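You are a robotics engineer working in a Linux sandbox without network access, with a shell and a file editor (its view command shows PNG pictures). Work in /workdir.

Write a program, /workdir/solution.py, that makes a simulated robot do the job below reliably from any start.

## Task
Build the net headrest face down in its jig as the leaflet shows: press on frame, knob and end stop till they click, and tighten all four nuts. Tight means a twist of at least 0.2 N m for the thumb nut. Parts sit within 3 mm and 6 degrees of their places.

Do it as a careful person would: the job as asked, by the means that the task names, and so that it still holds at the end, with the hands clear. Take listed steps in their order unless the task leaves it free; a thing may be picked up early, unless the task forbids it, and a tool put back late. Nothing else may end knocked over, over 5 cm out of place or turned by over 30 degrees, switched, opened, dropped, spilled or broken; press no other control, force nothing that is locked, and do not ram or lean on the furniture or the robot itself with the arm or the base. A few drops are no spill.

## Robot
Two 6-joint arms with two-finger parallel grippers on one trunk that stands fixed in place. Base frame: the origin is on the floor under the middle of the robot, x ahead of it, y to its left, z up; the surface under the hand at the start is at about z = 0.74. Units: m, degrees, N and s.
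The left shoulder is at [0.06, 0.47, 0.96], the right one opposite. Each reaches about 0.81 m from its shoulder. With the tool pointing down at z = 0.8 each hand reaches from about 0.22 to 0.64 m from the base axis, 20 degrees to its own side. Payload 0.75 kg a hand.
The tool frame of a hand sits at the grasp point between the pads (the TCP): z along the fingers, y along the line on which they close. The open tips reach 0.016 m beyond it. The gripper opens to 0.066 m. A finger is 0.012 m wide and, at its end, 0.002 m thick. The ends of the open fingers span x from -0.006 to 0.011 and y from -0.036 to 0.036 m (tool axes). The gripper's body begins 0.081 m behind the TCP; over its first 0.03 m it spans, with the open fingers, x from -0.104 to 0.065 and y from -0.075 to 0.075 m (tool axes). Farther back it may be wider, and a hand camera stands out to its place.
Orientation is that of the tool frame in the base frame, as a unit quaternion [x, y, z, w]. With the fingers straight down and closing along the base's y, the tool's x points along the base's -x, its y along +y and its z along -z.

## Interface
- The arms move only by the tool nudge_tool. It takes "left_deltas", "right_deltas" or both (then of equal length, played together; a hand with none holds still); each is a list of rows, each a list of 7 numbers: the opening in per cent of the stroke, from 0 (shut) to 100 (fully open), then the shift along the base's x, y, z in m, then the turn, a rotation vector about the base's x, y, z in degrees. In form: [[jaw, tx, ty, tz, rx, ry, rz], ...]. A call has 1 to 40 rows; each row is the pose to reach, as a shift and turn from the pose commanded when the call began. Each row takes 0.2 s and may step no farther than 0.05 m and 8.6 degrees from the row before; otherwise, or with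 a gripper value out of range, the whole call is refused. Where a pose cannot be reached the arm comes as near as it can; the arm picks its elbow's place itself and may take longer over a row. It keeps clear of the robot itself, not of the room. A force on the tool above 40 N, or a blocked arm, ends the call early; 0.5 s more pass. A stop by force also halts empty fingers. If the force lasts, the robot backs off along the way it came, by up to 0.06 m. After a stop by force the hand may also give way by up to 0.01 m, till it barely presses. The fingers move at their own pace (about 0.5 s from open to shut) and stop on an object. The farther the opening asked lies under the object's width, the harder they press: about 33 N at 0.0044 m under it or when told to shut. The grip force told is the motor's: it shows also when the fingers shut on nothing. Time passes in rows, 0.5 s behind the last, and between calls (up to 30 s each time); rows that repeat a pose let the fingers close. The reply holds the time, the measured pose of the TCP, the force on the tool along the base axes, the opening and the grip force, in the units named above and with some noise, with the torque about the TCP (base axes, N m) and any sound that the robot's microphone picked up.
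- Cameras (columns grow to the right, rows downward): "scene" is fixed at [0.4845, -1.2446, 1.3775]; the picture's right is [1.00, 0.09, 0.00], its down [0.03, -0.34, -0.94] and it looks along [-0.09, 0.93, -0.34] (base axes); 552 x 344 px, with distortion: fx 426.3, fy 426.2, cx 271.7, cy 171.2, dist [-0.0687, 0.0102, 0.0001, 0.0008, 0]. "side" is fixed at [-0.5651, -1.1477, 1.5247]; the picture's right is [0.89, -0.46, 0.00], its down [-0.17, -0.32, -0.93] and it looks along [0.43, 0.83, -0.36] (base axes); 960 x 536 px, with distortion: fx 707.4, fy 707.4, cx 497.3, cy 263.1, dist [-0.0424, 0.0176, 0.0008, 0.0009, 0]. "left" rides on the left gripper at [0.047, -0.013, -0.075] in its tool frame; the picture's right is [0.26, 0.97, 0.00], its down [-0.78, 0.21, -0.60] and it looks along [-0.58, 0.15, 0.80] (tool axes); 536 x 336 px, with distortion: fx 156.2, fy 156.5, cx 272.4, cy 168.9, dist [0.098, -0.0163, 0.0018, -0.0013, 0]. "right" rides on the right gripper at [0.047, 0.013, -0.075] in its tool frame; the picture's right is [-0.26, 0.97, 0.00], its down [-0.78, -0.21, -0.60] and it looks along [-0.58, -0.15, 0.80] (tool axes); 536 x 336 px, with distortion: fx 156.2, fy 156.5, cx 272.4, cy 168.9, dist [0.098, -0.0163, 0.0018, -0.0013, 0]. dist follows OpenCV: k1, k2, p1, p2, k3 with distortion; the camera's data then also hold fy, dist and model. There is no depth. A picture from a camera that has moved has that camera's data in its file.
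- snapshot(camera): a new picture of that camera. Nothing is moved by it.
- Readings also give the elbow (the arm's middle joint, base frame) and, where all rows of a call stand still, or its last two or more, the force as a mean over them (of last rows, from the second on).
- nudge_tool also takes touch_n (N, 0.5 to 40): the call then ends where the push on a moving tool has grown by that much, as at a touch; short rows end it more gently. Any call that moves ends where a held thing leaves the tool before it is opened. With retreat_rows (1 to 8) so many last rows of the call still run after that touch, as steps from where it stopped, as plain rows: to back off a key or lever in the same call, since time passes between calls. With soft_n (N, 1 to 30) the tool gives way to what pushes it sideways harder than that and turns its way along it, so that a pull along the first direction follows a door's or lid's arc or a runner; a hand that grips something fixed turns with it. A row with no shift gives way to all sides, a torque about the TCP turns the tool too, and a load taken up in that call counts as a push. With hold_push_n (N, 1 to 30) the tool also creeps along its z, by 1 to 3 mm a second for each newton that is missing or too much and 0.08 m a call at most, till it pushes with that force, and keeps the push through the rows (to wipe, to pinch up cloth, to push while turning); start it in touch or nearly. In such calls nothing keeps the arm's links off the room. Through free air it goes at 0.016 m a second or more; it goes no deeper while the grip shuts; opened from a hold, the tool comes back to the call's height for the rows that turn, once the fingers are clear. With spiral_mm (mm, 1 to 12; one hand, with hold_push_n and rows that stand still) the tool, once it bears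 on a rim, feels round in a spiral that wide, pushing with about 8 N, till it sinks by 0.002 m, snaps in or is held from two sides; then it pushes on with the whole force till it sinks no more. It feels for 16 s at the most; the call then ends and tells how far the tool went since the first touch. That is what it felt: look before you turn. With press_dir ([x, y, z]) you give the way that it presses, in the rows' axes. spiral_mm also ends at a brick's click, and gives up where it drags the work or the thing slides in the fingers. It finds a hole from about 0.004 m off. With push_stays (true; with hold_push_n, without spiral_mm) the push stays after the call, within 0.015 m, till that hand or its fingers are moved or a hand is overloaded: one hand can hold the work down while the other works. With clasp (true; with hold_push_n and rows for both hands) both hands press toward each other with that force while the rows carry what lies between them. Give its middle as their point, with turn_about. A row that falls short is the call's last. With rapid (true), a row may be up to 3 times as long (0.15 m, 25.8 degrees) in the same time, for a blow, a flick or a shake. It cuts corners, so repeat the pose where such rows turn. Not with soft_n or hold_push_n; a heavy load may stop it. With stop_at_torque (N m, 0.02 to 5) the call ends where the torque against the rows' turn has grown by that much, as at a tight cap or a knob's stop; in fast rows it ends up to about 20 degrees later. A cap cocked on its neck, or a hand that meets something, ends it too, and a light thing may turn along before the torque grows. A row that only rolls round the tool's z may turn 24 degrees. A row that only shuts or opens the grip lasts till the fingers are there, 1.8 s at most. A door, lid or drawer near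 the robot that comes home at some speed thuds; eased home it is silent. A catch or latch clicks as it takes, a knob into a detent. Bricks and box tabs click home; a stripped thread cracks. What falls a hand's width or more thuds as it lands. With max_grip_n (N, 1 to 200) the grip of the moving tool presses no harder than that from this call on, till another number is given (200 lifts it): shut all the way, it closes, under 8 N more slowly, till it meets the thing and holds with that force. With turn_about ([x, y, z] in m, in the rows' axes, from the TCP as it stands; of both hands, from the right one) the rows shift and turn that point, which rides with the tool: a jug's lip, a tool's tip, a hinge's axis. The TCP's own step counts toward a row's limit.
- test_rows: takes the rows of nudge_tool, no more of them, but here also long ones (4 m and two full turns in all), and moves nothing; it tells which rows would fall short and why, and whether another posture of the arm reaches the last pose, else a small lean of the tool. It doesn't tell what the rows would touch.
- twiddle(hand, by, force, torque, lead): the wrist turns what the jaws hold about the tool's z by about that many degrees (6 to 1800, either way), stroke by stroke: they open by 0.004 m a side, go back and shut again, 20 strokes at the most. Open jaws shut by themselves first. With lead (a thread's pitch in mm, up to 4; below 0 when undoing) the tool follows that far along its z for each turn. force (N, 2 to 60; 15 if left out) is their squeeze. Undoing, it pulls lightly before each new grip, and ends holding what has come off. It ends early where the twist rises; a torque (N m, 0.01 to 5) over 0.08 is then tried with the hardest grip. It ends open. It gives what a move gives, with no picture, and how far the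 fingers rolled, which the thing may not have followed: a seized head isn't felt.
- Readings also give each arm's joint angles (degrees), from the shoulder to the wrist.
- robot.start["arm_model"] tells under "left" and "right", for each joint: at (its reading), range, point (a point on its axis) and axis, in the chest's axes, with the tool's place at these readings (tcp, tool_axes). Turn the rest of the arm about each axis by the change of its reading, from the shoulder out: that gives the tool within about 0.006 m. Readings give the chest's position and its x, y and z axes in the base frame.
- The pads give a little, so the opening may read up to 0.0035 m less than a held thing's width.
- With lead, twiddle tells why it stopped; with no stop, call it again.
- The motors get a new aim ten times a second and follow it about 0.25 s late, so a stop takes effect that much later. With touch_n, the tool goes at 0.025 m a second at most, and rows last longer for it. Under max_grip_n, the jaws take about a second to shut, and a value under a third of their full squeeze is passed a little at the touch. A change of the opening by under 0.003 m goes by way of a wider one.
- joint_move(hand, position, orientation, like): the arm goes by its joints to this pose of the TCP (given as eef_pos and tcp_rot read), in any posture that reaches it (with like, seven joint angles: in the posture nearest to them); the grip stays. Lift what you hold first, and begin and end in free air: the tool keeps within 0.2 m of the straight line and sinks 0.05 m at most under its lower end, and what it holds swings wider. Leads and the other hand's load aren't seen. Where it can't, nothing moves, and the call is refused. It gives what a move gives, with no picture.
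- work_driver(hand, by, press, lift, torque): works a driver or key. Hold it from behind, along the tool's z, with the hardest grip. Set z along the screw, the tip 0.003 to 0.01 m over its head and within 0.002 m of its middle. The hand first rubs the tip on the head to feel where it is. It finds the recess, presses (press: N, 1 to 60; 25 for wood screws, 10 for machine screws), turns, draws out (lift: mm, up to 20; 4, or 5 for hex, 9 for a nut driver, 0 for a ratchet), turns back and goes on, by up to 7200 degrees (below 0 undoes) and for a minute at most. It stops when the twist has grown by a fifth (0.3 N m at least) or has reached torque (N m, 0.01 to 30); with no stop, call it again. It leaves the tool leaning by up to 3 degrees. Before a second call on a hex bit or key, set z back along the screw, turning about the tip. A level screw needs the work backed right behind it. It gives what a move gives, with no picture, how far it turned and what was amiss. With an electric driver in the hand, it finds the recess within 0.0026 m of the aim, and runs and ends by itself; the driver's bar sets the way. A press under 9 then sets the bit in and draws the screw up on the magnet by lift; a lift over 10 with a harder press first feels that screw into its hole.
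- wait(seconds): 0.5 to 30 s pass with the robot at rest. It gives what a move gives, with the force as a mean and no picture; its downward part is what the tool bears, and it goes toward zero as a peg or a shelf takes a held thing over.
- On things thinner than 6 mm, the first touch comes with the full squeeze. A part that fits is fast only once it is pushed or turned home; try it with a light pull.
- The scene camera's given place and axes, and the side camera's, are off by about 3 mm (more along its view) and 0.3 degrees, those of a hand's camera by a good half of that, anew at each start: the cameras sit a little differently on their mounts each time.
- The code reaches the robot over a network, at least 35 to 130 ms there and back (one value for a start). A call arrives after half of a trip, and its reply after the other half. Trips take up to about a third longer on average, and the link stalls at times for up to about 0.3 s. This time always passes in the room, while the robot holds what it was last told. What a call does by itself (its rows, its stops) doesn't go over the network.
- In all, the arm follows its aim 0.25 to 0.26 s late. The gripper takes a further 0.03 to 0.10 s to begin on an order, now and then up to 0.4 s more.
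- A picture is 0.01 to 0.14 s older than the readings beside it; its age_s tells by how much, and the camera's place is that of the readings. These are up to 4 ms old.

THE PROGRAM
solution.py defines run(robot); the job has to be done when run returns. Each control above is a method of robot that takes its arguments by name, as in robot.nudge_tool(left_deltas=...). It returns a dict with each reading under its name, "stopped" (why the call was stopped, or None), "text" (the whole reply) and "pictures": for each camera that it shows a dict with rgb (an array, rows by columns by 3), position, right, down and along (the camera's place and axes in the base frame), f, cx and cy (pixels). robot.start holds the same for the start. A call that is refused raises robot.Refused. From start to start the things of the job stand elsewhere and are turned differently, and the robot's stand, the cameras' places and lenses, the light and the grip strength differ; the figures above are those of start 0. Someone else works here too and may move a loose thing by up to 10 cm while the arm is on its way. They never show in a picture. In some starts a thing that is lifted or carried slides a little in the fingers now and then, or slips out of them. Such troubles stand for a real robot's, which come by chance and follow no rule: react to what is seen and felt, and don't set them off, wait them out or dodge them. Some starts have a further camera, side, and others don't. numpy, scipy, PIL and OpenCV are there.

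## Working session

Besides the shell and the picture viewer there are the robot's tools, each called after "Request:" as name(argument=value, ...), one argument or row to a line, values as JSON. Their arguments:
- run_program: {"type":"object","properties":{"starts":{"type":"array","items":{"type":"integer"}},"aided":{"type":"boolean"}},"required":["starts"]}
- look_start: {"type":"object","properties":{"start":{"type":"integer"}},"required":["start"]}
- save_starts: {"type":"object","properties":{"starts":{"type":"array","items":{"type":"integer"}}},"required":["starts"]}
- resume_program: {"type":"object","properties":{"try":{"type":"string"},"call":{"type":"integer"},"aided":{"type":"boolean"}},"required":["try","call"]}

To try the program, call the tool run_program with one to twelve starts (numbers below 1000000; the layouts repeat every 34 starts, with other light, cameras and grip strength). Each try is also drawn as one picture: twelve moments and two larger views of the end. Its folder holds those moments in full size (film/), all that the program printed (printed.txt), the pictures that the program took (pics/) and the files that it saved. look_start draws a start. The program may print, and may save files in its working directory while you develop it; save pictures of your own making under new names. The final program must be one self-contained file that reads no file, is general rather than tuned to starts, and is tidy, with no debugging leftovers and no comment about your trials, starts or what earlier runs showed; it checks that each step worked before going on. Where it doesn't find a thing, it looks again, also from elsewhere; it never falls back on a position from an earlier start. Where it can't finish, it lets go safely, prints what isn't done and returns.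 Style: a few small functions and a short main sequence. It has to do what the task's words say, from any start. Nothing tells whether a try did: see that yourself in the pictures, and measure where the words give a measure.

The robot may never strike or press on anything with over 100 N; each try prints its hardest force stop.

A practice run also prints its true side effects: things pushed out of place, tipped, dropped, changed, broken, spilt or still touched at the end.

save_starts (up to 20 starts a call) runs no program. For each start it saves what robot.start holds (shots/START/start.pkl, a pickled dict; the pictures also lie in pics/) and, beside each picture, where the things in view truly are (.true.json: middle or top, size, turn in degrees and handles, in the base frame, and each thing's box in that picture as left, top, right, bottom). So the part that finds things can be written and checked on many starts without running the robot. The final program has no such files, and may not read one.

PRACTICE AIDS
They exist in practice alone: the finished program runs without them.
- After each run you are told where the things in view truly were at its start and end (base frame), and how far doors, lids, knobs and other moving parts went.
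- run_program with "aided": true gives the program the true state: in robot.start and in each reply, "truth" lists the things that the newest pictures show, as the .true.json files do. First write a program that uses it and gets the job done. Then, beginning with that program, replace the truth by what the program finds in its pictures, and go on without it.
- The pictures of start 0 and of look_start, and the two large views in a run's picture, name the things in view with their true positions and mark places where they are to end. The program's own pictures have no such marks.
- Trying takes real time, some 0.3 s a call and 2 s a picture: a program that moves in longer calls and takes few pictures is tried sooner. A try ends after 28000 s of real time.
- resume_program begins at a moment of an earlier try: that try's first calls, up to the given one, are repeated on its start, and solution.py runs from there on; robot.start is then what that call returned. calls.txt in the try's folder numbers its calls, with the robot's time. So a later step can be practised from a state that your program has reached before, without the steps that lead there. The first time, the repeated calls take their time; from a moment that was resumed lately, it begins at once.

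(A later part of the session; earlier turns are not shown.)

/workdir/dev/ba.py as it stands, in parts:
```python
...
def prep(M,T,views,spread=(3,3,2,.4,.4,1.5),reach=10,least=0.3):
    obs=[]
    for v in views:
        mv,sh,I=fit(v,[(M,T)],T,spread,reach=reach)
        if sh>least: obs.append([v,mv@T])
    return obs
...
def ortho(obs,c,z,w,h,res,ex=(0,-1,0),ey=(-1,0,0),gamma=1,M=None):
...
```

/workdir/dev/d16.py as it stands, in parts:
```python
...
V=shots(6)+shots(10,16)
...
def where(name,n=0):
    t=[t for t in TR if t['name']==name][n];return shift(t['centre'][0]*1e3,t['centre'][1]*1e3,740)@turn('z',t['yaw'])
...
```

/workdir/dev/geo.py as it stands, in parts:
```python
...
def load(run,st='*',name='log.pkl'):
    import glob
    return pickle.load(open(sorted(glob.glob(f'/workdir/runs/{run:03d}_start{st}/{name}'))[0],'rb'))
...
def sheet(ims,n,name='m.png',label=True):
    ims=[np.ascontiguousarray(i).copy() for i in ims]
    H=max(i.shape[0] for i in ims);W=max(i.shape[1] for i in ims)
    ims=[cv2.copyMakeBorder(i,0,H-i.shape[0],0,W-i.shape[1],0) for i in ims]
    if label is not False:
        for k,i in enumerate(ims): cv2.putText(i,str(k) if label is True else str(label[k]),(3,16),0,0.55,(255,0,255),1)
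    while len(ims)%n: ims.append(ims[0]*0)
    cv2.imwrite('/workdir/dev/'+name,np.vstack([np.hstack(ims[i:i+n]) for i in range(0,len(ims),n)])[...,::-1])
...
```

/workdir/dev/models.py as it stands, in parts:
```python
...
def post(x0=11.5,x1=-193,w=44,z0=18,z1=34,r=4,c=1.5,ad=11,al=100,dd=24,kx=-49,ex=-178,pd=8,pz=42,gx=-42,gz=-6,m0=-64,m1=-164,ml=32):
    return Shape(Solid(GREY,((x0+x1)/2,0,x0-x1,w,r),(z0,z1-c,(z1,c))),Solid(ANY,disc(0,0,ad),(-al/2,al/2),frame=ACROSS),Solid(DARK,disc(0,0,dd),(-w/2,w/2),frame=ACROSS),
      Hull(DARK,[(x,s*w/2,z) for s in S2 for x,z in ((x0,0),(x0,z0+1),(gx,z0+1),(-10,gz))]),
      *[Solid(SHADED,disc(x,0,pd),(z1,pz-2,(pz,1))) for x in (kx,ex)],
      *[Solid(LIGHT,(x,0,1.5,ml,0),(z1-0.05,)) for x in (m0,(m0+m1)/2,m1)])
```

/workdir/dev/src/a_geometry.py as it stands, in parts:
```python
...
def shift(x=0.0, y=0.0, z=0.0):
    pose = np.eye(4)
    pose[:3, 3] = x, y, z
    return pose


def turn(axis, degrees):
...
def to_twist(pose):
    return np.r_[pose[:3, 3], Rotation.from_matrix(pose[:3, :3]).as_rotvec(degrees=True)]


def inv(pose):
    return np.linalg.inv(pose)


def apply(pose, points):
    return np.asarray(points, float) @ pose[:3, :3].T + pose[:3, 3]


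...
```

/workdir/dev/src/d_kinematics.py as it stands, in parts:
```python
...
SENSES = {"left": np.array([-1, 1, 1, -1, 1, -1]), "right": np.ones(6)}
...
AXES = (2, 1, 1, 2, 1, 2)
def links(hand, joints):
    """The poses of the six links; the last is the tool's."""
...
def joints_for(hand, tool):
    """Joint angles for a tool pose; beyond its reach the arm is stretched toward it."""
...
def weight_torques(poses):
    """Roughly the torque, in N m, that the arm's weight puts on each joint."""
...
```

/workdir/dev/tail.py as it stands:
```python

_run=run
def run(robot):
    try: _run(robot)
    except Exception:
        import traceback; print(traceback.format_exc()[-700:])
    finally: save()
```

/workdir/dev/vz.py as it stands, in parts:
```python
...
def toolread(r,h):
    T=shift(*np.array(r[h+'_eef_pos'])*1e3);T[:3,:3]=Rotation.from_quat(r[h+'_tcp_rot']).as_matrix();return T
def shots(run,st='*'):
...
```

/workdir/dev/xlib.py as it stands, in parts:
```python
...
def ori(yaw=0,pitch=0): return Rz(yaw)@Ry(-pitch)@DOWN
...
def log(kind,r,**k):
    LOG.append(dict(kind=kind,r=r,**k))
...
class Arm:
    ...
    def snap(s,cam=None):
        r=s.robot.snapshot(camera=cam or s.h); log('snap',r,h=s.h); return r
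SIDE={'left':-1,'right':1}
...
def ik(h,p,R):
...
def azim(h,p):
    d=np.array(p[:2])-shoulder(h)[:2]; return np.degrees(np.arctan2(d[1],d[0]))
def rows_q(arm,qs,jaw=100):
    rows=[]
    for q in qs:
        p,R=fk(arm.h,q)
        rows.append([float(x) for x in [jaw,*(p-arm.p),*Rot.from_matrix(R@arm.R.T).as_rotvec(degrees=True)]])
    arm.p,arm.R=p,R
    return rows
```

View /workdir/dev/m.png

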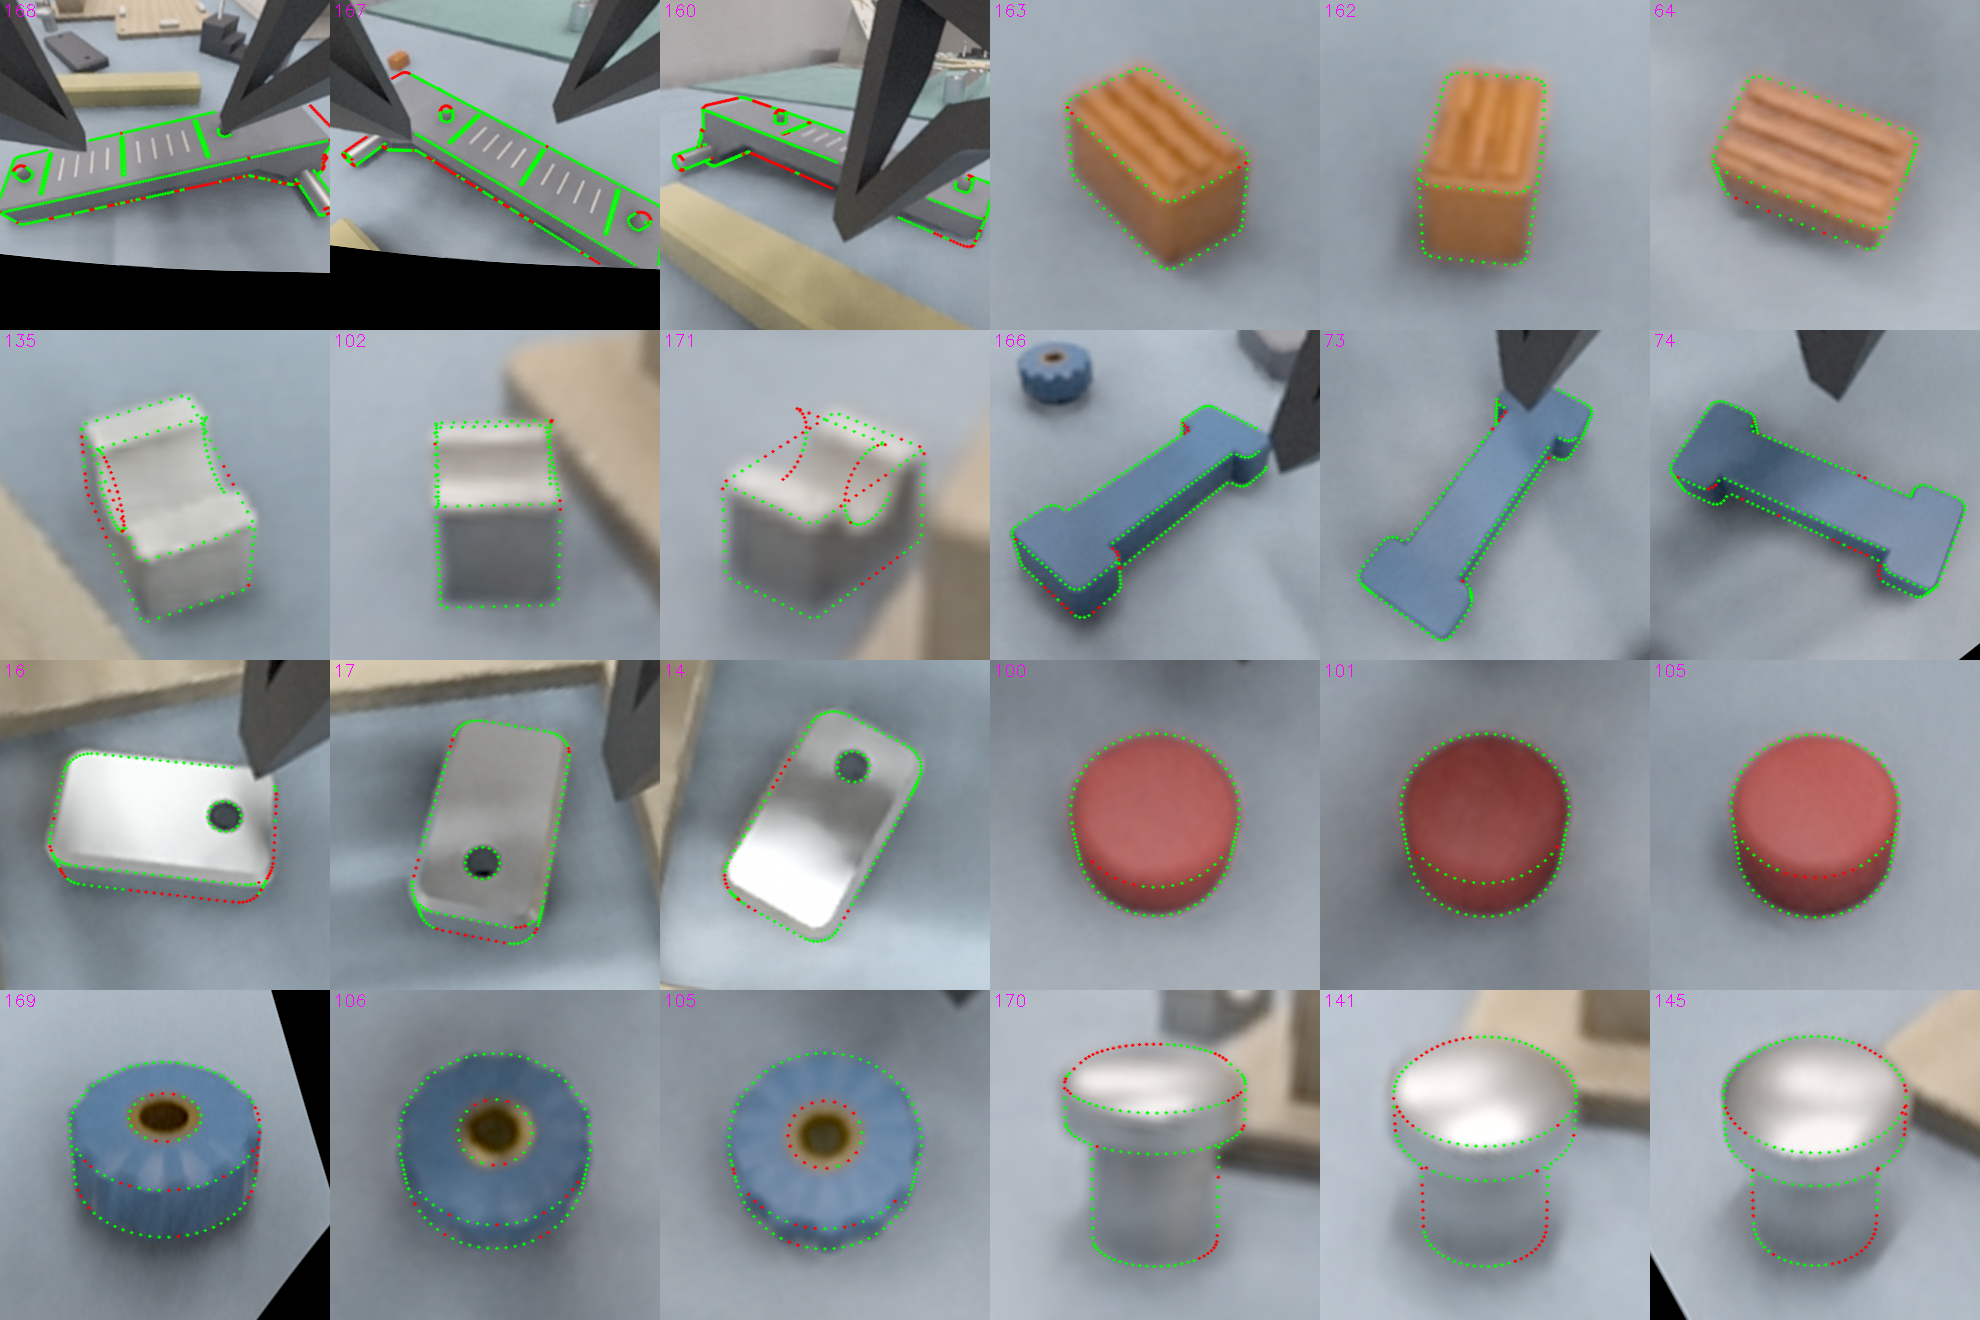

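```bash
cd /workdir/dev; cat > t.py <<'E'
from d16 import *
T=shift(4.5,-4.8,-.5)@where('headrest post')@turn('z',90)@shift(90,0,12)@turn('y',-8.9)
ims=[]
for k in (160,91,168,106):
    o=prep(post(),T,[V[k]],spread=(1,1,.5,.1,.2,.3));v,t=o[0];s=np.sign(apply(inv(t),v.pose[:3,3])[1])
    ims.append(ortho(o,(-90,22*s),15,230,70,0.25,ex=(s*-1,0,0),ey=(0,0,-1),gamma=.6))
o=prep(post(),T,V[76:89],spread=(1,1,.5,.1,.2,.3))
ims+=[ortho(o,(-90,0),z,230,110,0.25,ex=(1,0,0),ey=(0,-1,0),gamma=.7) for z in (34,0)]
sheet(ims,2)
E
python t.py
```

```text
(no output)
```

View /workdir/dev/m.png

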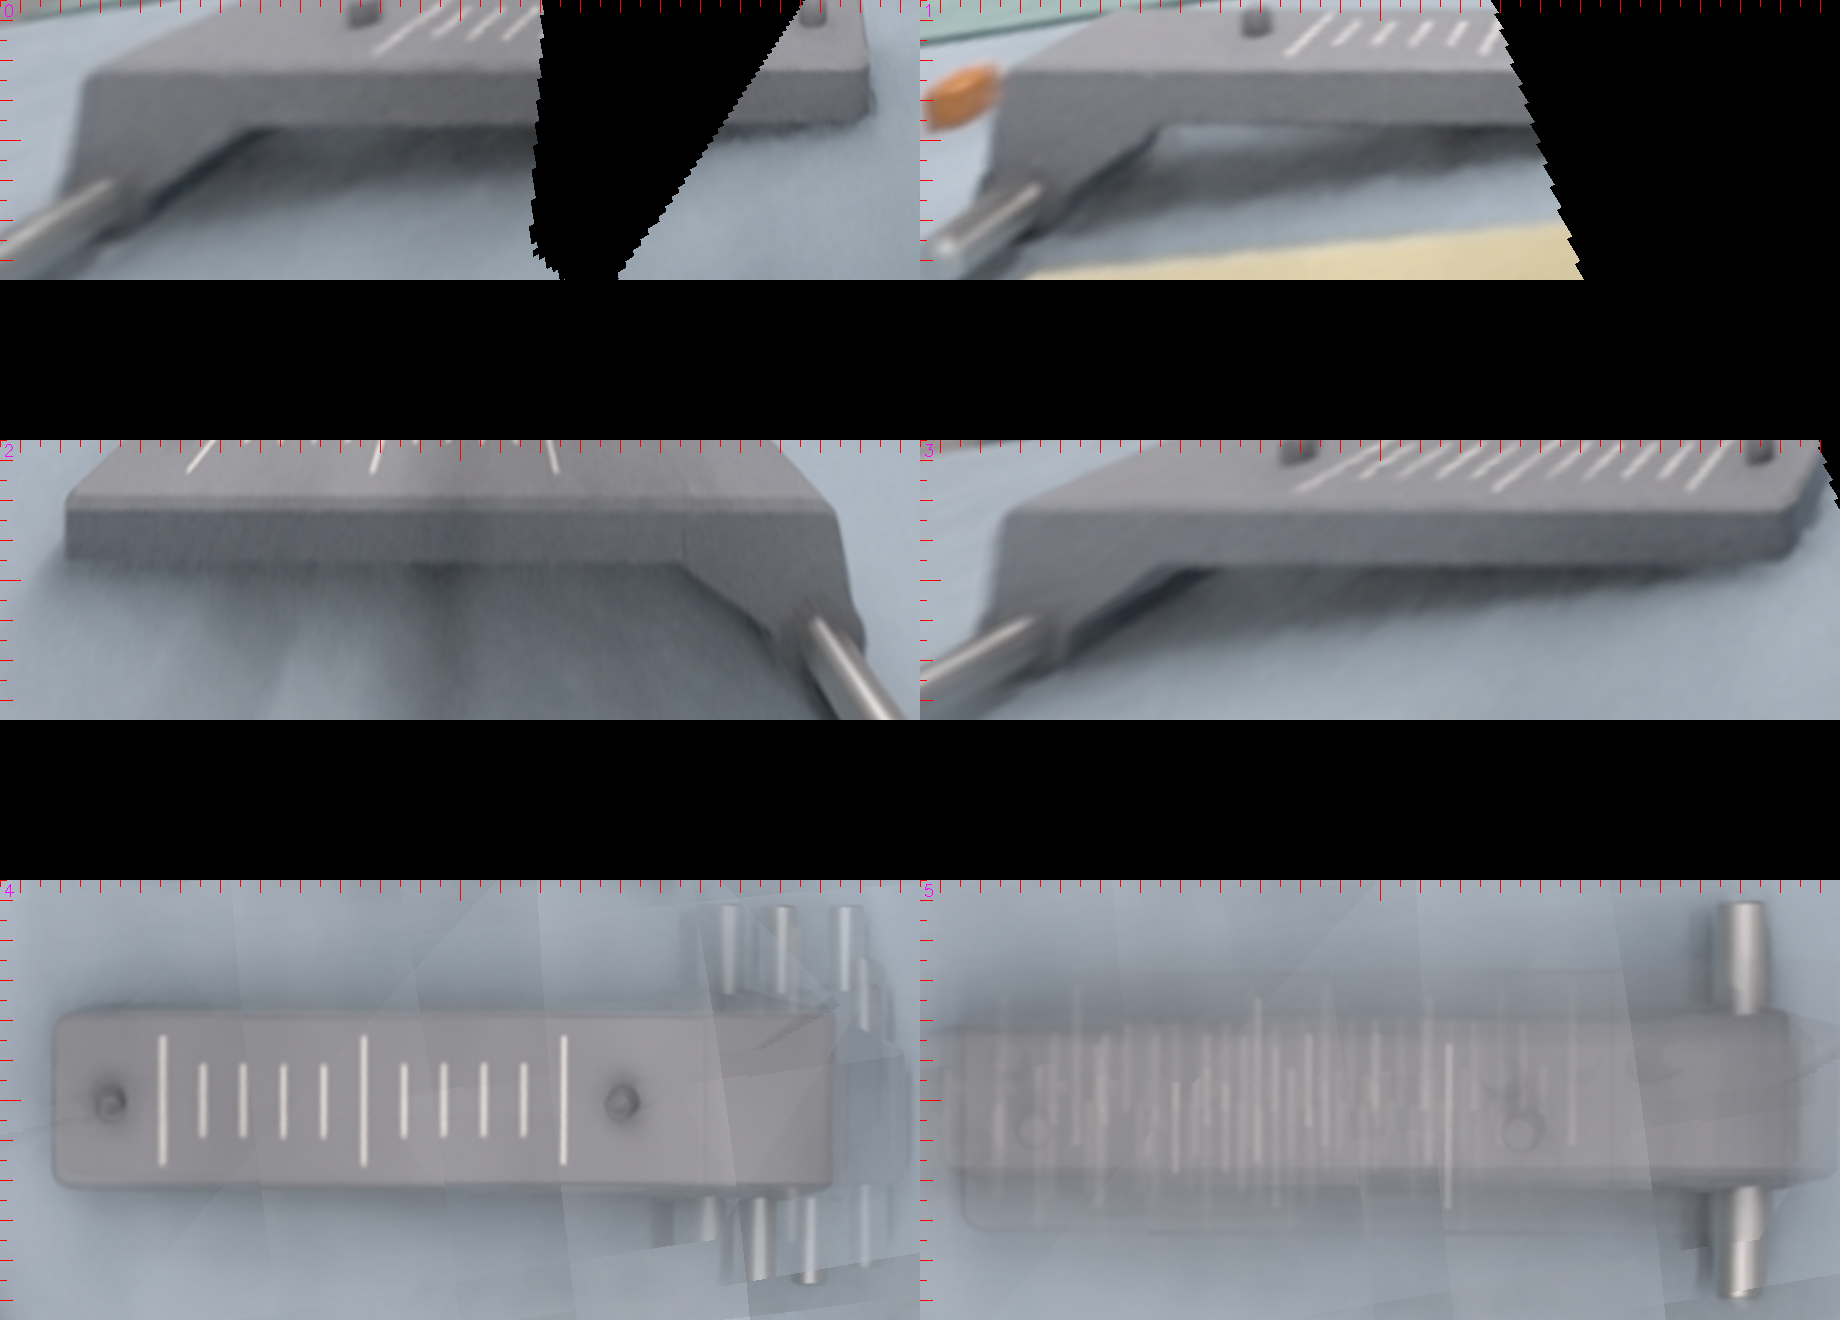

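```bash
cd /workdir/dev; cat > x7.py <<'E'
def run(robot):
    log('start',robot.start)
    arms={h:Arm(robot,h) for h in SIDE}
    rng=np.random.default_rng(1)
    def sync(h,p,R):
        a=arms[h];a.r=robot.joint_move(hand=h,position=[float(x) for x in p],orientation=Rot.from_matrix(R).as_quat().tolist());a.p=np.array(p);a.R=R
        log('go',a.r,h=h)
    for h in SIDE: sync(h,[0.35,-0.45*SIDE[h],1.0],ori(0,0))
    for x,y,z,pitch in ((0.33,0.35,0.87,0),(0.45,0.16,0.87,10),(0.62,0.14,0.87,35)):
        for h in SIDE:
            p=[x,-y*SIDE[h],z];sync(h,p,ori(azim(h,p),pitch))
        q0={h:ik(h,a.p,a.R) for h,a in arms.items()};q=dict(q0)
        for k in range(24):
            rows={}
            for h,a in arms.items():
                n=q0[h]+rng.uniform(-1,1,7)*[.5,2.2,0,1,.8,1,.8]
                rows[h+'_deltas']=rows_q(a,[(n+q[h])/2,n]+[n]*(k%3));q[h]=n
            log('fr',robot.nudge_tool(**rows),q=dict(q),hold=k%3)
            if k%4==0:
                for t in (0.5,1,3): log('wait',robot.wait(seconds=t),q=dict(q))
    sync('left',[0.40,0.16,1.0],ori(-90,50))
    for yaw in (0,45,90,135,180,-60):
        sync('right',[0.42,-0.06,0.88],ori(yaw,0));arms['left'].snap()
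    for h in SIDE: sync(h,[0.35,-0.45*SIDE[h],1.0],ori(0,0))
E
cat xlib.py x7.py tail.py > ../solution.py
python - <<'E'
import json,glob,numpy as np
o=[]
for s in range(34):
    for f in glob.glob(f'/workdir/shots/{s}/pics/*.true.json'):
        t=json.load(open(f));t=t if isinstance(t,list) else next(v for v in t.values() if isinstance(v,list))
        p=[x for x in t if x['name']=='headrest post']
        if p:
            J=np.array(p[0]['centre'][:2])*1e3+[45,405];o.append((round(np.hypot(*(J-[60,470]))),round(np.hypot(*(J-[60,-470]))),s,*J.round().astype(int).tolist()));break
print(sorted(o))
E
```

```text
[(572, 691, 6, 478, 80), (572, 691, 11, 478, 80), (572, 691, 16, 478, 80), (572, 691, 24, 478, 80), (607, 652, 26, 478, 30), (607, 652, 33, 478, 30), (609, 722, 12, 528, 80), (620, 793, 4, 578, 130), (642, 685, 5, 528, 30), (642, 685, 19, 528, 30), (648, 756, 9, 578, 80), (648, 756, 18, 578, 80), (678, 649, 0, 528, -20), (678, 649, 1, 528, -20), (678, 649, 15, 528, -20), (678, 649, 25, 528, -20), (678, 649, 28, 528, -20), (680, 720, 8, 578, 30), (680, 720, 10, 578, 30), (680, 720, 13, 578, 30), (680, 720, 14, 578, 30), (680, 720, 17, 578, 30), (680, 720, 20, 578, 30), (680, 720, 21, 578, 30), (680, 720, 22, 578, 30), (680, 720, 23, 578, 30), (680, 720, 29, 578, 30), (680, 720, 30, 578, 30), (680, 720, 32, 578, 30), (748, 654, 27, 578, -70), (750, 725, 2, 628, -20), (750, 725, 3, 628, -20), (750, 725, 7, 628, -20), (823, 599, 31, 578, -170)]
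```

Request:
run_program(
  starts=[0,3],
  aided=true,
)

```text
start 0: the program ran to its end; ended at 227 s after 149 calls; force stops 0; side effects: none; picture: runs/011_start0/film.png
truly, at the start (base frame, m): net panel middle [0.517, 0.246, 0.751], turned 175.0 degrees; neck cushion middle [0.587, -0.334, 0.751], turned 6.0 degrees; tilt pawl middle [0.453, -0.32, 0.747], turned -170.0 degrees; collar saddle middle [0.567, -0.22, 0.77], turned -177.0 degrees; lift pawl middle [0.375, -0.315, 0.746], turned -100.0 degrees; headrest post middle [0.483, -0.425, 0.752], turned -90.0 degrees; collar cover middle [0.34, -0.241, 0.746], turned 6.0 degrees; pivot liner middle [0.299, -0.144, 0.748], turned 83.0 degrees; pivot clamp middle [0.401, 0.102, 0.747], turned -97.0 degrees; pivot liner middle [0.28, -0.098, 0.748], turned -54.0 degrees; pivot clamp middle [0.349, 0.095, 0.746], turned -94.0 degrees; headrest frame middle [0.55, 0.426, 0.769], turned 170.0 degrees; coat knob middle [0.309, 0.165, 0.754], turned 44.0 degrees; end stop middle [0.325, -0.395, 0.747], turned 102.0 degrees; thumb nut middle [0.272, 0.11, 0.747], turned 143.0 degrees; thumb nut middle [0.404, -0.111, 0.747], turned 82.0 degrees
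truly, at the end (base frame, m): net panel middle [0.517, 0.246, 0.751], turned 175.0 degrees; neck cushion middle [0.587, -0.334, 0.751], turned 6.0 degrees; tilt pawl middle [0.453, -0.32, 0.747], turned -170.0 degrees; collar saddle middle [0.567, -0.22, 0.77], turned -177.0 degrees; lift pawl middle [0.375, -0.315, 0.746], turned -100.0 degrees; headrest post middle [0.483, -0.425, 0.752], turned -90.0 degrees; collar cover middle [0.34, -0.241, 0.746], turned 6.0 degrees; pivot liner middle [0.299, -0.144, 0.748], turned 83.0 degrees; pivot clamp middle [0.401, 0.102, 0.747], turned -97.0 degrees; pivot liner middle [0.28, -0.098, 0.748], turned -54.0 degrees; pivot clamp middle [0.349, 0.095, 0.746], turned -94.0 degrees; headrest frame middle [0.55, 0.426, 0.769], turned 170.0 degrees; coat knob middle [0.309, 0.165, 0.754], turned 44.0 degrees; end stop middle [0.325, -0.395, 0.747], turned 102.0 degrees; thumb nut middle [0.272, 0.11, 0.747], turned 143.0 degrees; thumb nut middle [0.404, -0.111, 0.747], turned 82.0 degrees

start 3: the program ran to its end; ended at 223 s after 149 calls; force stops 0; side effects: none; picture: runs/011_start3/film.png
truly, at the start (base frame, m): net panel middle [0.537, 0.209, 0.751], turned 2.0 degrees; neck cushion middle [0.62, -0.333, 0.751], turned -3.0 degrees; tilt pawl middle [0.443, -0.408, 0.747], turned -23.0 degrees; collar saddle middle [0.654, -0.246, 0.771], turned 11.0 degrees; lift pawl middle [0.472, -0.333, 0.746], turned -80.0 degrees; headrest post middle [0.583, -0.425, 0.752], turned -90.0 degrees; collar cover middle [0.518, -0.233, 0.746], turned -23.0 degrees; pivot liner middle [0.424, -0.244, 0.748], turned 95.0 degrees; pivot clamp middle [0.511, 0.064, 0.746], turned -24.0 degrees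; pivot liner middle [0.371, -0.139, 0.748], turned -58.0 degrees; pivot clamp middle [0.397, 0.101, 0.747], turned -69.0 degrees; headrest frame middle [0.553, 0.414, 0.769], turned 32.0 degrees; coat knob middle [0.362, 0.304, 0.754], turned -57.0 degrees; end stop middle [0.387, -0.429, 0.747], turned 34.0 degrees; thumb nut middle [0.401, -0.023, 0.747], turned -171.0 degrees; thumb nut middle [0.376, 0.034, 0.747], turned -139.0 degrees
truly, at the end (base frame, m): net panel middle [0.537, 0.209, 0.751], turned 2.0 degrees; neck cushion middle [0.62, -0.333, 0.751], turned -3.0 degrees; tilt pawl middle [0.443, -0.408, 0.747], turned -23.0 degrees; collar saddle middle [0.654, -0.246, 0.771], turned 11.0 degrees; lift pawl middle [0.472, -0.333, 0.746], turned -80.0 degrees; headrest post middle [0.583, -0.425, 0.752], turned -90.0 degrees; collar cover middle [0.518, -0.233, 0.746], turned -23.0 degrees; pivot liner middle [0.424, -0.244, 0.748], turned 95.0 degrees; pivot clamp middle [0.511, 0.064, 0.746], turned -24.0 degrees; pivot liner middle [0.371, -0.139, 0.748], turned -58.0 degrees; pivot clamp middle [0.397, 0.101, 0.747], turned -69.0 degrees; headrest frame middle [0.553, 0.414, 0.769], turned 32.0 degrees; coat knob middle [0.362, 0.304, 0.754], turned -57.0 degrees; end stop middle [0.387, -0.429, 0.747], turned 34.0 degrees; thumb nut middle [0.401, -0.023, 0.747], turned -171.0 degrees; thumb nut middle [0.376, 0.034, 0.747], turned -139.0 degrees
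```

```bash
cd /workdir/dev; cat > t.py <<'E'
from vz import *
V=shots(11,0)
sheet([(255*(cv2.resize(v.rgb[:220,110:430],None,fx=2,fy=2,interpolation=cv2.INTER_CUBIC).clip(0,255)/255)**.5).astype('u1')[::-1,::-1] for v in V],3)
def meas(r,h):
    T=links(h,np.delete(r[h+'_joint angles'],2)*SENSES[h])[-1];T[:3,3]=np.array(r[h+'_eef_pos'])*1e3;return joints_for(h,T)
L=[l for l in load(11,3) if l['kind'] in('fr','wait')];h='right';pc=pm=0
for l in L[84:112]:
    c=np.delete(l['q'][h],2)*SENSES[h];m=meas(l['r'],h)
    print(l['kind'][:2],l.get('hold',' '),'dcmd',c-pc,'lag',c-m,'F',l['r'][h+'_ft_force']);pc=c;pm=m
E
python t.py
```

```text
fr 0 dcmd [30.9  45.82 64.86  0.37 35.54 -0.35] lag [ 0.21 -0.51 -0.63  0.15 -0.33 -0.23] F [-9.8, -5.3, 1.6]
wa   dcmd [0. 0. 0. 0. 0. 0.] lag [ 0.2  -0.6  -0.42  0.17 -0.55 -0.25] F [-8.9, -5.6, 1.0]
wa   dcmd [0. 0. 0. 0. 0. 0.] lag [ 0.2  -0.58 -0.49  0.17 -0.4  -0.25] F [-8.4, -4.7, 1.3]
wa   dcmd [0. 0. 0. 0. 0. 0.] lag [ 0.16 -0.57 -0.53  0.2  -0.26 -0.31] F [-6.1, -3.7, 0.6]
fr 1 dcmd [-0.02 -3.03 -0.03 -0.73 -0.17  1.14] lag [ 0.13 -2.48 -0.35  0.08 -0.67  0.01] F [1.1, 1.0, -4.5]
fr 2 dcmd [ 0.    0.82  0.72  0.07  0.79 -1.  ] lag [ 0.12 -1.62  0.16 -0.34 -0.41  0.4 ] F [1.6, 1.2, -1.1]
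fr 0 dcmd [-0.18  2.33 -0.16  0.7  -1.32 -0.37] lag [-0.05 -0.25 -0.29  0.16 -0.28  0.24] F [0.7, 0.8, 3.3]
fr 1 dcmd [-0.58 -1.84 -0.34 -0.21  1.01 -0.11] lag [-0.05 -2.09 -0.64 -0.13 -0.06  0.36] F [1.7, 2.5, -3.4]
wa   dcmd [0. 0. 0. 0. 0. 0.] lag [-0.05 -2.03 -0.69 -0.13  0.04  0.36] F [2.2, 1.7, -3.4]
wa   dcmd [0. 0. 0. 0. 0. 0.] lag [-0.01 -1.96 -0.75 -0.27  0.12  0.43] F [5.8, 3.5, -2.7]
wa   dcmd [0. 0. 0. 0. 0. 0.] lag [-0.05 -1.88 -0.74 -0.13  0.13  0.2 ] F [5.4, 3.3, -3.0]
fr 2 dcmd [ 0.86  1.17 -0.54  0.06  0.69 -0.04] lag [ 0.08 -0.68 -1.11 -0.23  0.01  0.07] F [-6.7, -4.1, -0.6]
fr 0 dcmd [-0.05 -2.82  1.4   0.4  -1.56  1.49] lag [ 0.03 -2.31  0.15  0.07 -0.59  0.15] F [10.7, 5.5, -1.6]
fr 1 dcmd [-0.13  1.39 -1.33 -0.91  0.09 -0.02] lag [-0.13 -0.96 -0.71 -0.11 -0.23  0.08] F [-6.5, -4.4, -1.0]
fr 2 dcmd [-0.07  1.69  1.28  0.52 -0.26 -0.2 ] lag [-0.13 -0.58 -0.15  0.23 -0.27  0.05] F [-2.3, -1.2, 2.4]
wa   dcmd [0. 0. 0. 0. 0. 0.] lag [-0.12 -0.58 -0.21  0.23 -0.2   0.06] F [-1.5, -0.6, 1.6]
wa   dcmd [0. 0. 0. 0. 0. 0.] lag [-0.1  -0.53 -0.32  0.21 -0.14  0.09] F [-1.8, -1.0, 2.1]
wa   dcmd [0. 0. 0. 0. 0. 0.] lag [-0.07 -0.66 -0.17  0.08 -0.36  0.15] F [-1.9, -0.8, 1.4]
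fr 0 dcmd [-0.64  0.72 -0.92 -0.99  1.55 -0.15] lag [-0.1  -0.44 -1.1  -0.43  0.2   0.41] F [-10.3, -6.0, 1.8]
fr 1 dcmd [-0.04 -3.52  0.24  0.26 -0.29 -0.98] lag [-0.12 -2.15 -0.82  0.01 -0.24  0.2 ] F [4.2, 2.5, -3.7]
fr 2 dcmd [ 0.85  2.74 -0.38 -0.29 -1.03  0.25] lag [ 0.06 -0.39 -0.96  0.19 -0.03  0.  ] F [-9.9, -6.0, 1.7]
fr 0 dcmd [-0.02 -1.7   0.87  0.19  0.04  0.58] lag [ 0.02 -2.03 -0.21  0.29 -0.02  0.05] F [9.9, 5.3, -2.9]
wa   dcmd [0. 0. 0. 0. 0. 0.] lag [ 0.01 -2.04 -0.11  0.3  -0.21  0.04] F [8.7, 4.5, -3.9]
wa   dcmd [0. 0. 0. 0. 0. 0.] lag [ 0.01 -1.98 -0.2   0.3  -0.19 -0.06] F [7.2, 4.6, -2.6]
wa   dcmd [0. 0. 0. 0. 0. 0.] lag [ 0.   -1.91 -0.16  0.21 -0.39  0.09] F [6.1, 2.9, -2.3]
fr 1 dcmd [-0.64 -0.18 -0.76  0.86  0.28  0.45] lag [-0.16 -2.08 -0.41  0.09 -0.44  0.  ] F [-2.1, -1.2, -3.9]
fr 2 dcmd [ 0.78 -0.13  0.31 -0.01 -0.25 -0.53] lag [-0.04 -2.14 -0.19  0.44 -0.37 -0.72] F [-0.3, -0.9, -3.5]
fr 0 dcmd [-0.06  2.91  0.25 -0.07  0.7   0.13] lag [-0.07 -0.26 -0.4  -0.15  0.12  0.26] F [1.5, 0.7, 2.0]
```

View /workdir/dev/m.png

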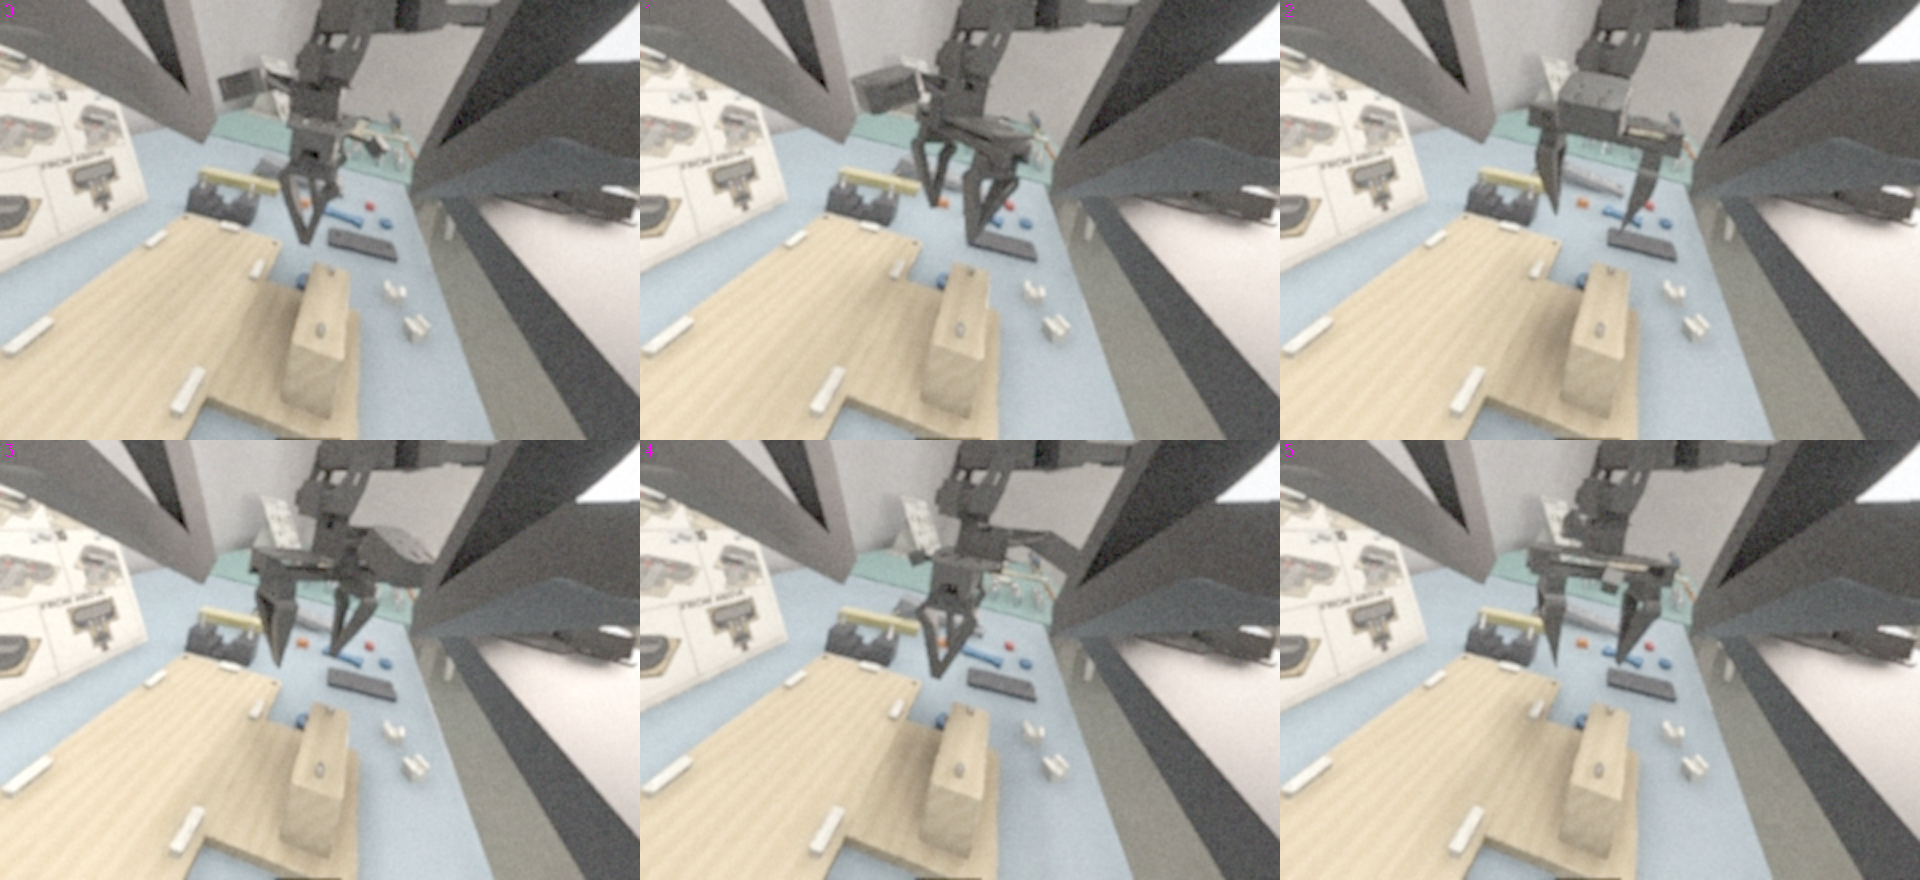

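```bash
cd /workdir/dev; cat > fr.py <<'E'
from vz import *
def meas(r,h):
    q=np.delete(r[h+'_joint angles'],2)*SENSES[h];P=links(h,q);seen=inv(P[-1])@P;ax=seen[range(6),:3,AXES];J=np.c_[np.radians(np.cross(seen[:,:3,3],ax)),ax].T
    return q+np.linalg.solve(J.T@J+np.eye(6),J.T@to_twist(inv(P[-1])@toolread(r,h)))
ims=[]
for st in (0,3):
  L=[l for l in load(11,st) if l['kind'] in('fr','wait')]
  for h in SENSES:
    w=[i for i in range(2,len(L)) if L[i]['kind']==L[i-1]['kind']=='wait' and L[i-2]['kind']=='fr']
    print(st,h,'joint',np.std([np.delete(np.subtract(L[i]['r'][h+'_joint angles'],L[i-1]['r'][h+'_joint angles']),2) for i in w],0)/1.41,'pose',np.std([to_twist(inv(toolread(L[i]['r'],h))@toolread(L[i-1]['r'],h)) for i in w],0)/1.41)
    c=np.array([np.delete(l['q'][h],2)*SENSES[h] for l in L]);m=np.array([meas(l['r'],h) for l in L])
    for j in range(6):
        im=np.full((240,300,3),255,'u1');sx=(150,40,70,90,70,90)[j];sy=(200,40,100,200,150,200)[j]
        cv2.line(im,(150,0),(150,240),(200,200,200));cv2.line(im,(0,120),(300,120),(200,200,200))
        for i in range(1,len(L)):
            if i%42: cv2.circle(im,(int(150+sx*(m[i,j]-m[i-1,j])),int(120-sy*(c[i,j]-m[i,j]))),3 if L[i]['kind']=='fr' else 1,[(255,0,0),(0,150,0),(0,0,255)][i//42],-1 if L[i].get('hold',1) else 1)
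        cv2.putText(im,f'x+-{150/sx:.1f} y+-{120/sy:.1f}',(5,230),0,.45,(0,0,0));ims.append(im)
    print('  torque',*[weight_torques(links(h,m[i])) for i in (0,42,84)])
sheet(ims,6)
E
python fr.py
```

```text
0 left joint [0.02 0.05 0.04 0.   0.03 0.  ] pose [0.26 0.05 0.17 0.02 0.03 0.02]
  torque [ 0.    4.62  3.13 -0.   -0.09 -0.  ] [ 0.    8.17  3.96 -0.    0.08 -0.  ] [ 0.   10.07  4.5   0.    0.44  0.  ]
0 right joint [0.02 0.03 0.05 0.02 0.04 0.  ] pose [0.24 0.05 0.19 0.02 0.05 0.02]
  torque [ 0.    4.57  3.27 -0.   -0.06 -0.  ] [ 0.    8.18  3.96 -0.    0.09 -0.  ] [ 0.   10.12  4.45  0.    0.43 -0.  ]
3 left joint [0.02 0.03 0.05 0.   0.05 0.  ] pose [0.31 0.07 0.2  0.02 0.07 0.01]
  torque [ 0.    4.64  3.13 -0.   -0.09 -0.  ] [ 0.    8.17  3.96 -0.01  0.09 -0.  ] [ 0.   10.08  4.51  0.01  0.45  0.  ]
3 right joint [0.02 0.04 0.04 0.02 0.03 0.05] pose [0.21 0.08 0.15 0.02 0.05 0.05]
  torque [ 0.    4.56  3.27 -0.   -0.06 -0.  ] [ 0.    8.19  3.97 -0.    0.1  -0.  ] [ 0.   10.12  4.45 -0.    0.43 -0.  ]
```

View /workdir/dev/m.png

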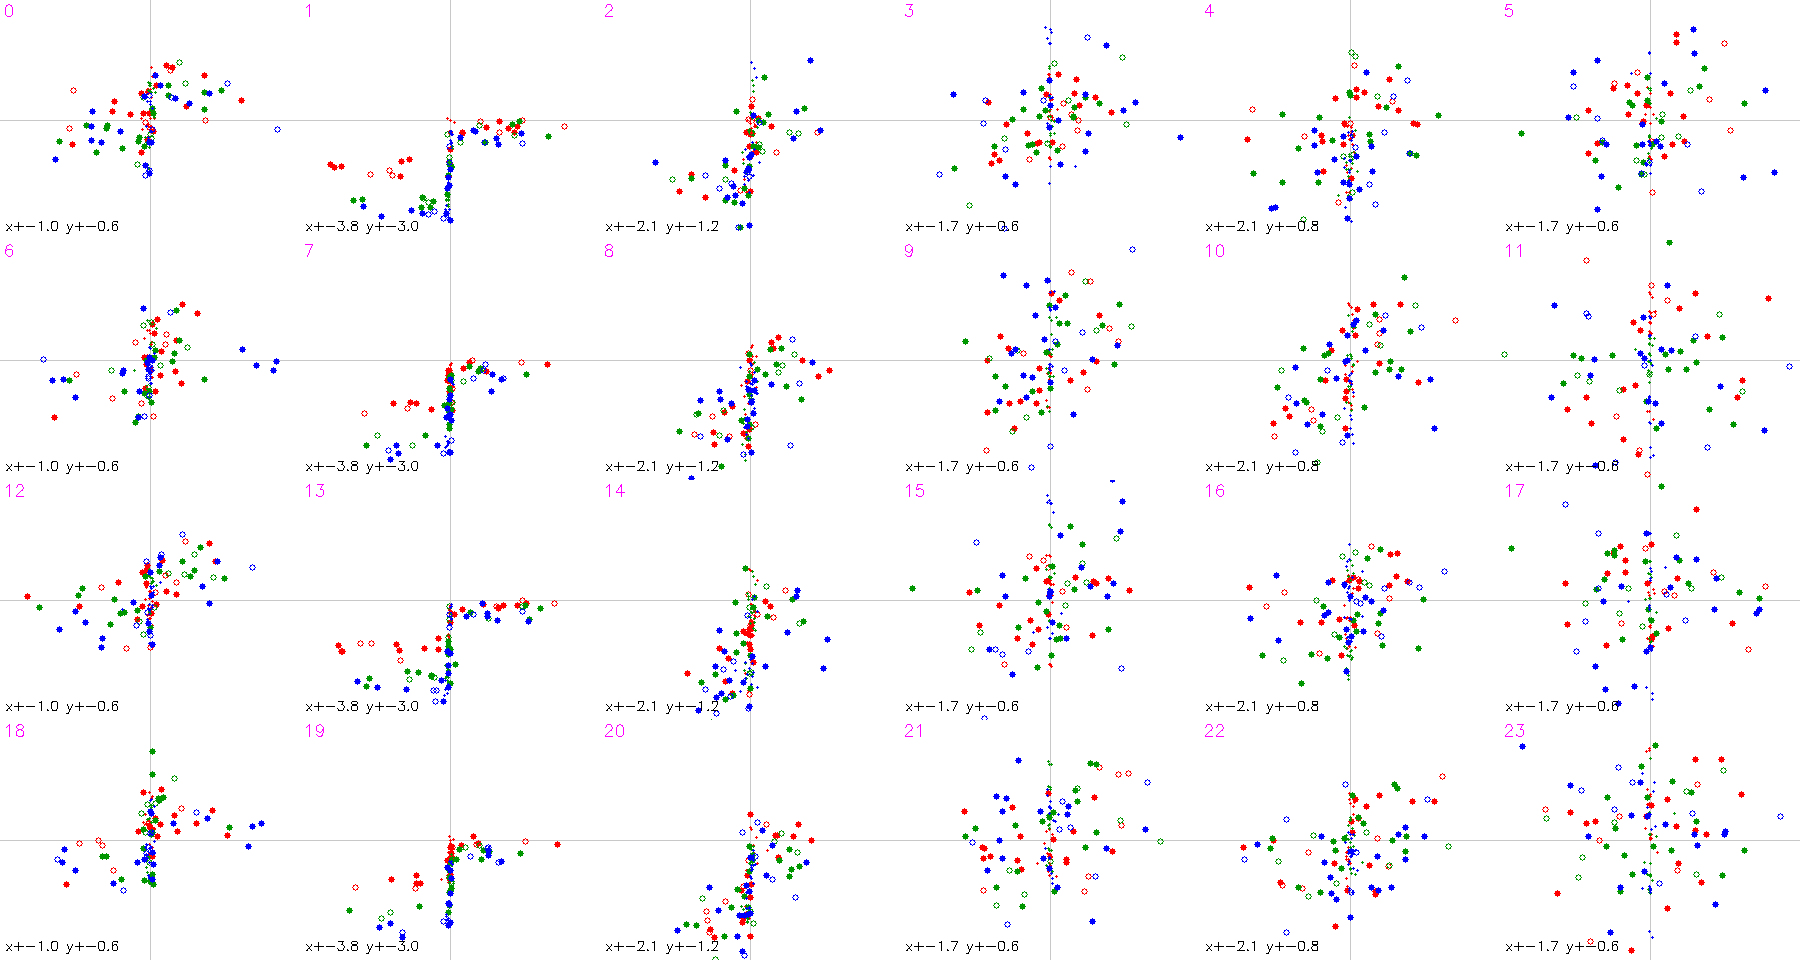

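```bash
cd /workdir/dev; cat > fr2.py <<'E'
exec(open('fr.py').read().split('ims=[]')[0])
from scipy.optimize import least_squares
D=[]
for st in (0,3):
  L=[l for l in load(11,st) if l['kind'] in('fr','wait')]
  for h in SENSES:
    c=np.array([np.delete(l['q'][h],2)*SENSES[h] for l in L]);m=np.array([meas(l['r'],h) for l in L])
    for i in range(1,len(L)):
        if i%42 and L[i]['kind']=='fr': D.append((c[i],m[i-1],m[i],weight_torques(links(h,m[i])),h,i//42,L[i]['hold']))
    if st==0 and h=='left':
        for i in range(42,62): print(L[i]['kind'][:2],(c[i]-c[42])[[0,3,5]],(m[i]-c[42])[[0,3,5]],L[i]['r']['left_wrist_torque'],L[i]['r']['clock'])
c,p,m,t=(np.array([d[k] for d in D]) for k in range(4));t=abs(t)
def model(x):
    x=x.reshape(4,6);return np.clip(p,c-x[0]-x[1]*t,c-x[2]-x[3]*t)
r=least_squares(lambda x:np.r_[(model(x)-m).ravel(),x*.1],np.r_[[.1]*6,[0]*6,[-.1]*6,0,-.2,-.1,0,0,0]);print(r.x.reshape(4,6).round(3))
P=model(r.x);e=m-P;print(e.std(0));print(np.corrcoef(e.T));print('lag1',[np.corrcoef(e[1:,j],e[:-1,j])[0,1].round(2) for j in range(6)])
X=np.array([to_twist(inv(links(d[4],a)[-1])@links(d[4],b)[-1]) for d,a,b in zip(D,P,m)])
for k in range(3): print('loc',k,X[[d[5]==k for d in D]].std(0),'hold',X[[d[6]==k for d in D]].std(0))
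E
python fr2.py
```

```text
fr [0. 0. 0.] [ 0.26 -0.25  0.09] [-0.05, -0.19, 0.0] 76.1
wa [0. 0. 0.] [ 0.24 -0.26  0.09] [-0.1, -0.23, -0.05] 77.2
wa [0. 0. 0.] [ 0.24 -0.26  0.08] [-0.08, -0.19, -0.03] 78.7
wa [0. 0. 0.] [ 0.22 -0.27  0.08] [-0.05, -0.17, 0.01] 82.3
fr [ 0.47  0.01 -0.29] [ 0.35 -0.01 -0.02] [0.12, 0.15, -0.02] 83.5
fr [-0.18 -0.42 -0.3 ] [-0.01 -0.42 -0.17] [0.19, 0.08, -0.01] 84.9
fr [ 0.05 -1.02 -0.  ] [-0.06 -0.93 -0.03] [0.0, -0.14, 0.01] 85.9
fr [ 0.36 -1.02 -0.12] [ 0.31 -1.04 -0.  ] [0.16, 0.2, 0.0] 87.0
wa [ 0.36 -1.02 -0.12] [ 0.31 -1.04  0.  ] [0.13, 0.19, -0.03] 88.1
wa [ 0.36 -1.02 -0.12] [ 0.32 -1.02  0.  ] [0.13, 0.17, 0.0] 89.7
wa [ 0.36 -1.02 -0.12] [ 0.35 -1.04  0.02] [0.08, 0.13, -0.01] 93.3
fr [ 0.42 -1.27 -0.67] [ 0.37 -1.33 -0.33] [0.15, 0.18, 0.0] 94.7
fr [ 0.06 -0.21 -0.1 ] [ 0.29 -0.52 -0.02] [-0.17, -0.14, 0.01] 95.6
fr [0.1  0.12 0.1 ] [0.21 0.03 0.1 ] [0.0, -0.05, 0.04] 96.8
fr [-0.11  0.03 -0.19] [ 0.03 -0.01  0.03] [-0.13, -0.14, 0.0] 98.2
wa [-0.11  0.03 -0.19] [ 0.03 -0.01  0.03] [-0.14, -0.16, -0.03] 99.3
wa [-0.11  0.03 -0.19] [0.   0.04 0.01] [-0.1, -0.15, -0.02] 100.9
wa [-0.11  0.03 -0.19] [-0.02  0.07 -0.02] [-0.08, -0.1, 0.0] 104.4
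fr [ 0.46 -1.26 -0.82] [ 0.17 -0.83 -0.83] [0.09, 0.02, -0.05] 105.4
fr [-0.16 -1.14 -0.11] [-0.12 -1.02 -0.28] [0.19, 0.13, -0.01] 106.6
[[ 0.15  0.08  0.27  0.15  0.15  0.1 ]
 [-0.   -0.05 -0.08 -1.21 -0.28  0.01]
 [-0.12 -0.26 -0.56 -0.13 -0.22 -0.09]
 [ 0.   -0.2  -0.06  1.36 -0.18 -0.01]]
[0.09 0.11 0.18 0.17 0.19 0.22]
[[ 1.    0.   -0.03 -0.5   0.02  0.57]
 [ 0.    1.   -0.54  0.05  0.37 -0.07]
 [-0.03 -0.54  1.   -0.04 -0.62  0.06]
 [-0.5   0.05 -0.04  1.    0.09 -0.65]
 [ 0.02  0.37 -0.62  0.09  1.   -0.03]
 [ 0.57 -0.07  0.06 -0.65 -0.03  1.  ]]
lag1 [np.float64(0.13), np.float64(0.1), np.float64(0.09), np.float64(-0.16), np.float64(0.01), np.float64(-0.14)]
loc 0 [0.69 0.48 0.54 0.12 0.18 0.16] hold [0.83 0.55 0.7  0.13 0.19 0.14]
loc 1 [0.81 0.6  0.81 0.1  0.2  0.14] hold [0.79 0.6  0.69 0.1  0.17 0.16]
loc 2 [1.08 0.71 0.79 0.11 0.16 0.15] hold [0.96 0.68 0.77 0.1  0.19 0.15]
```

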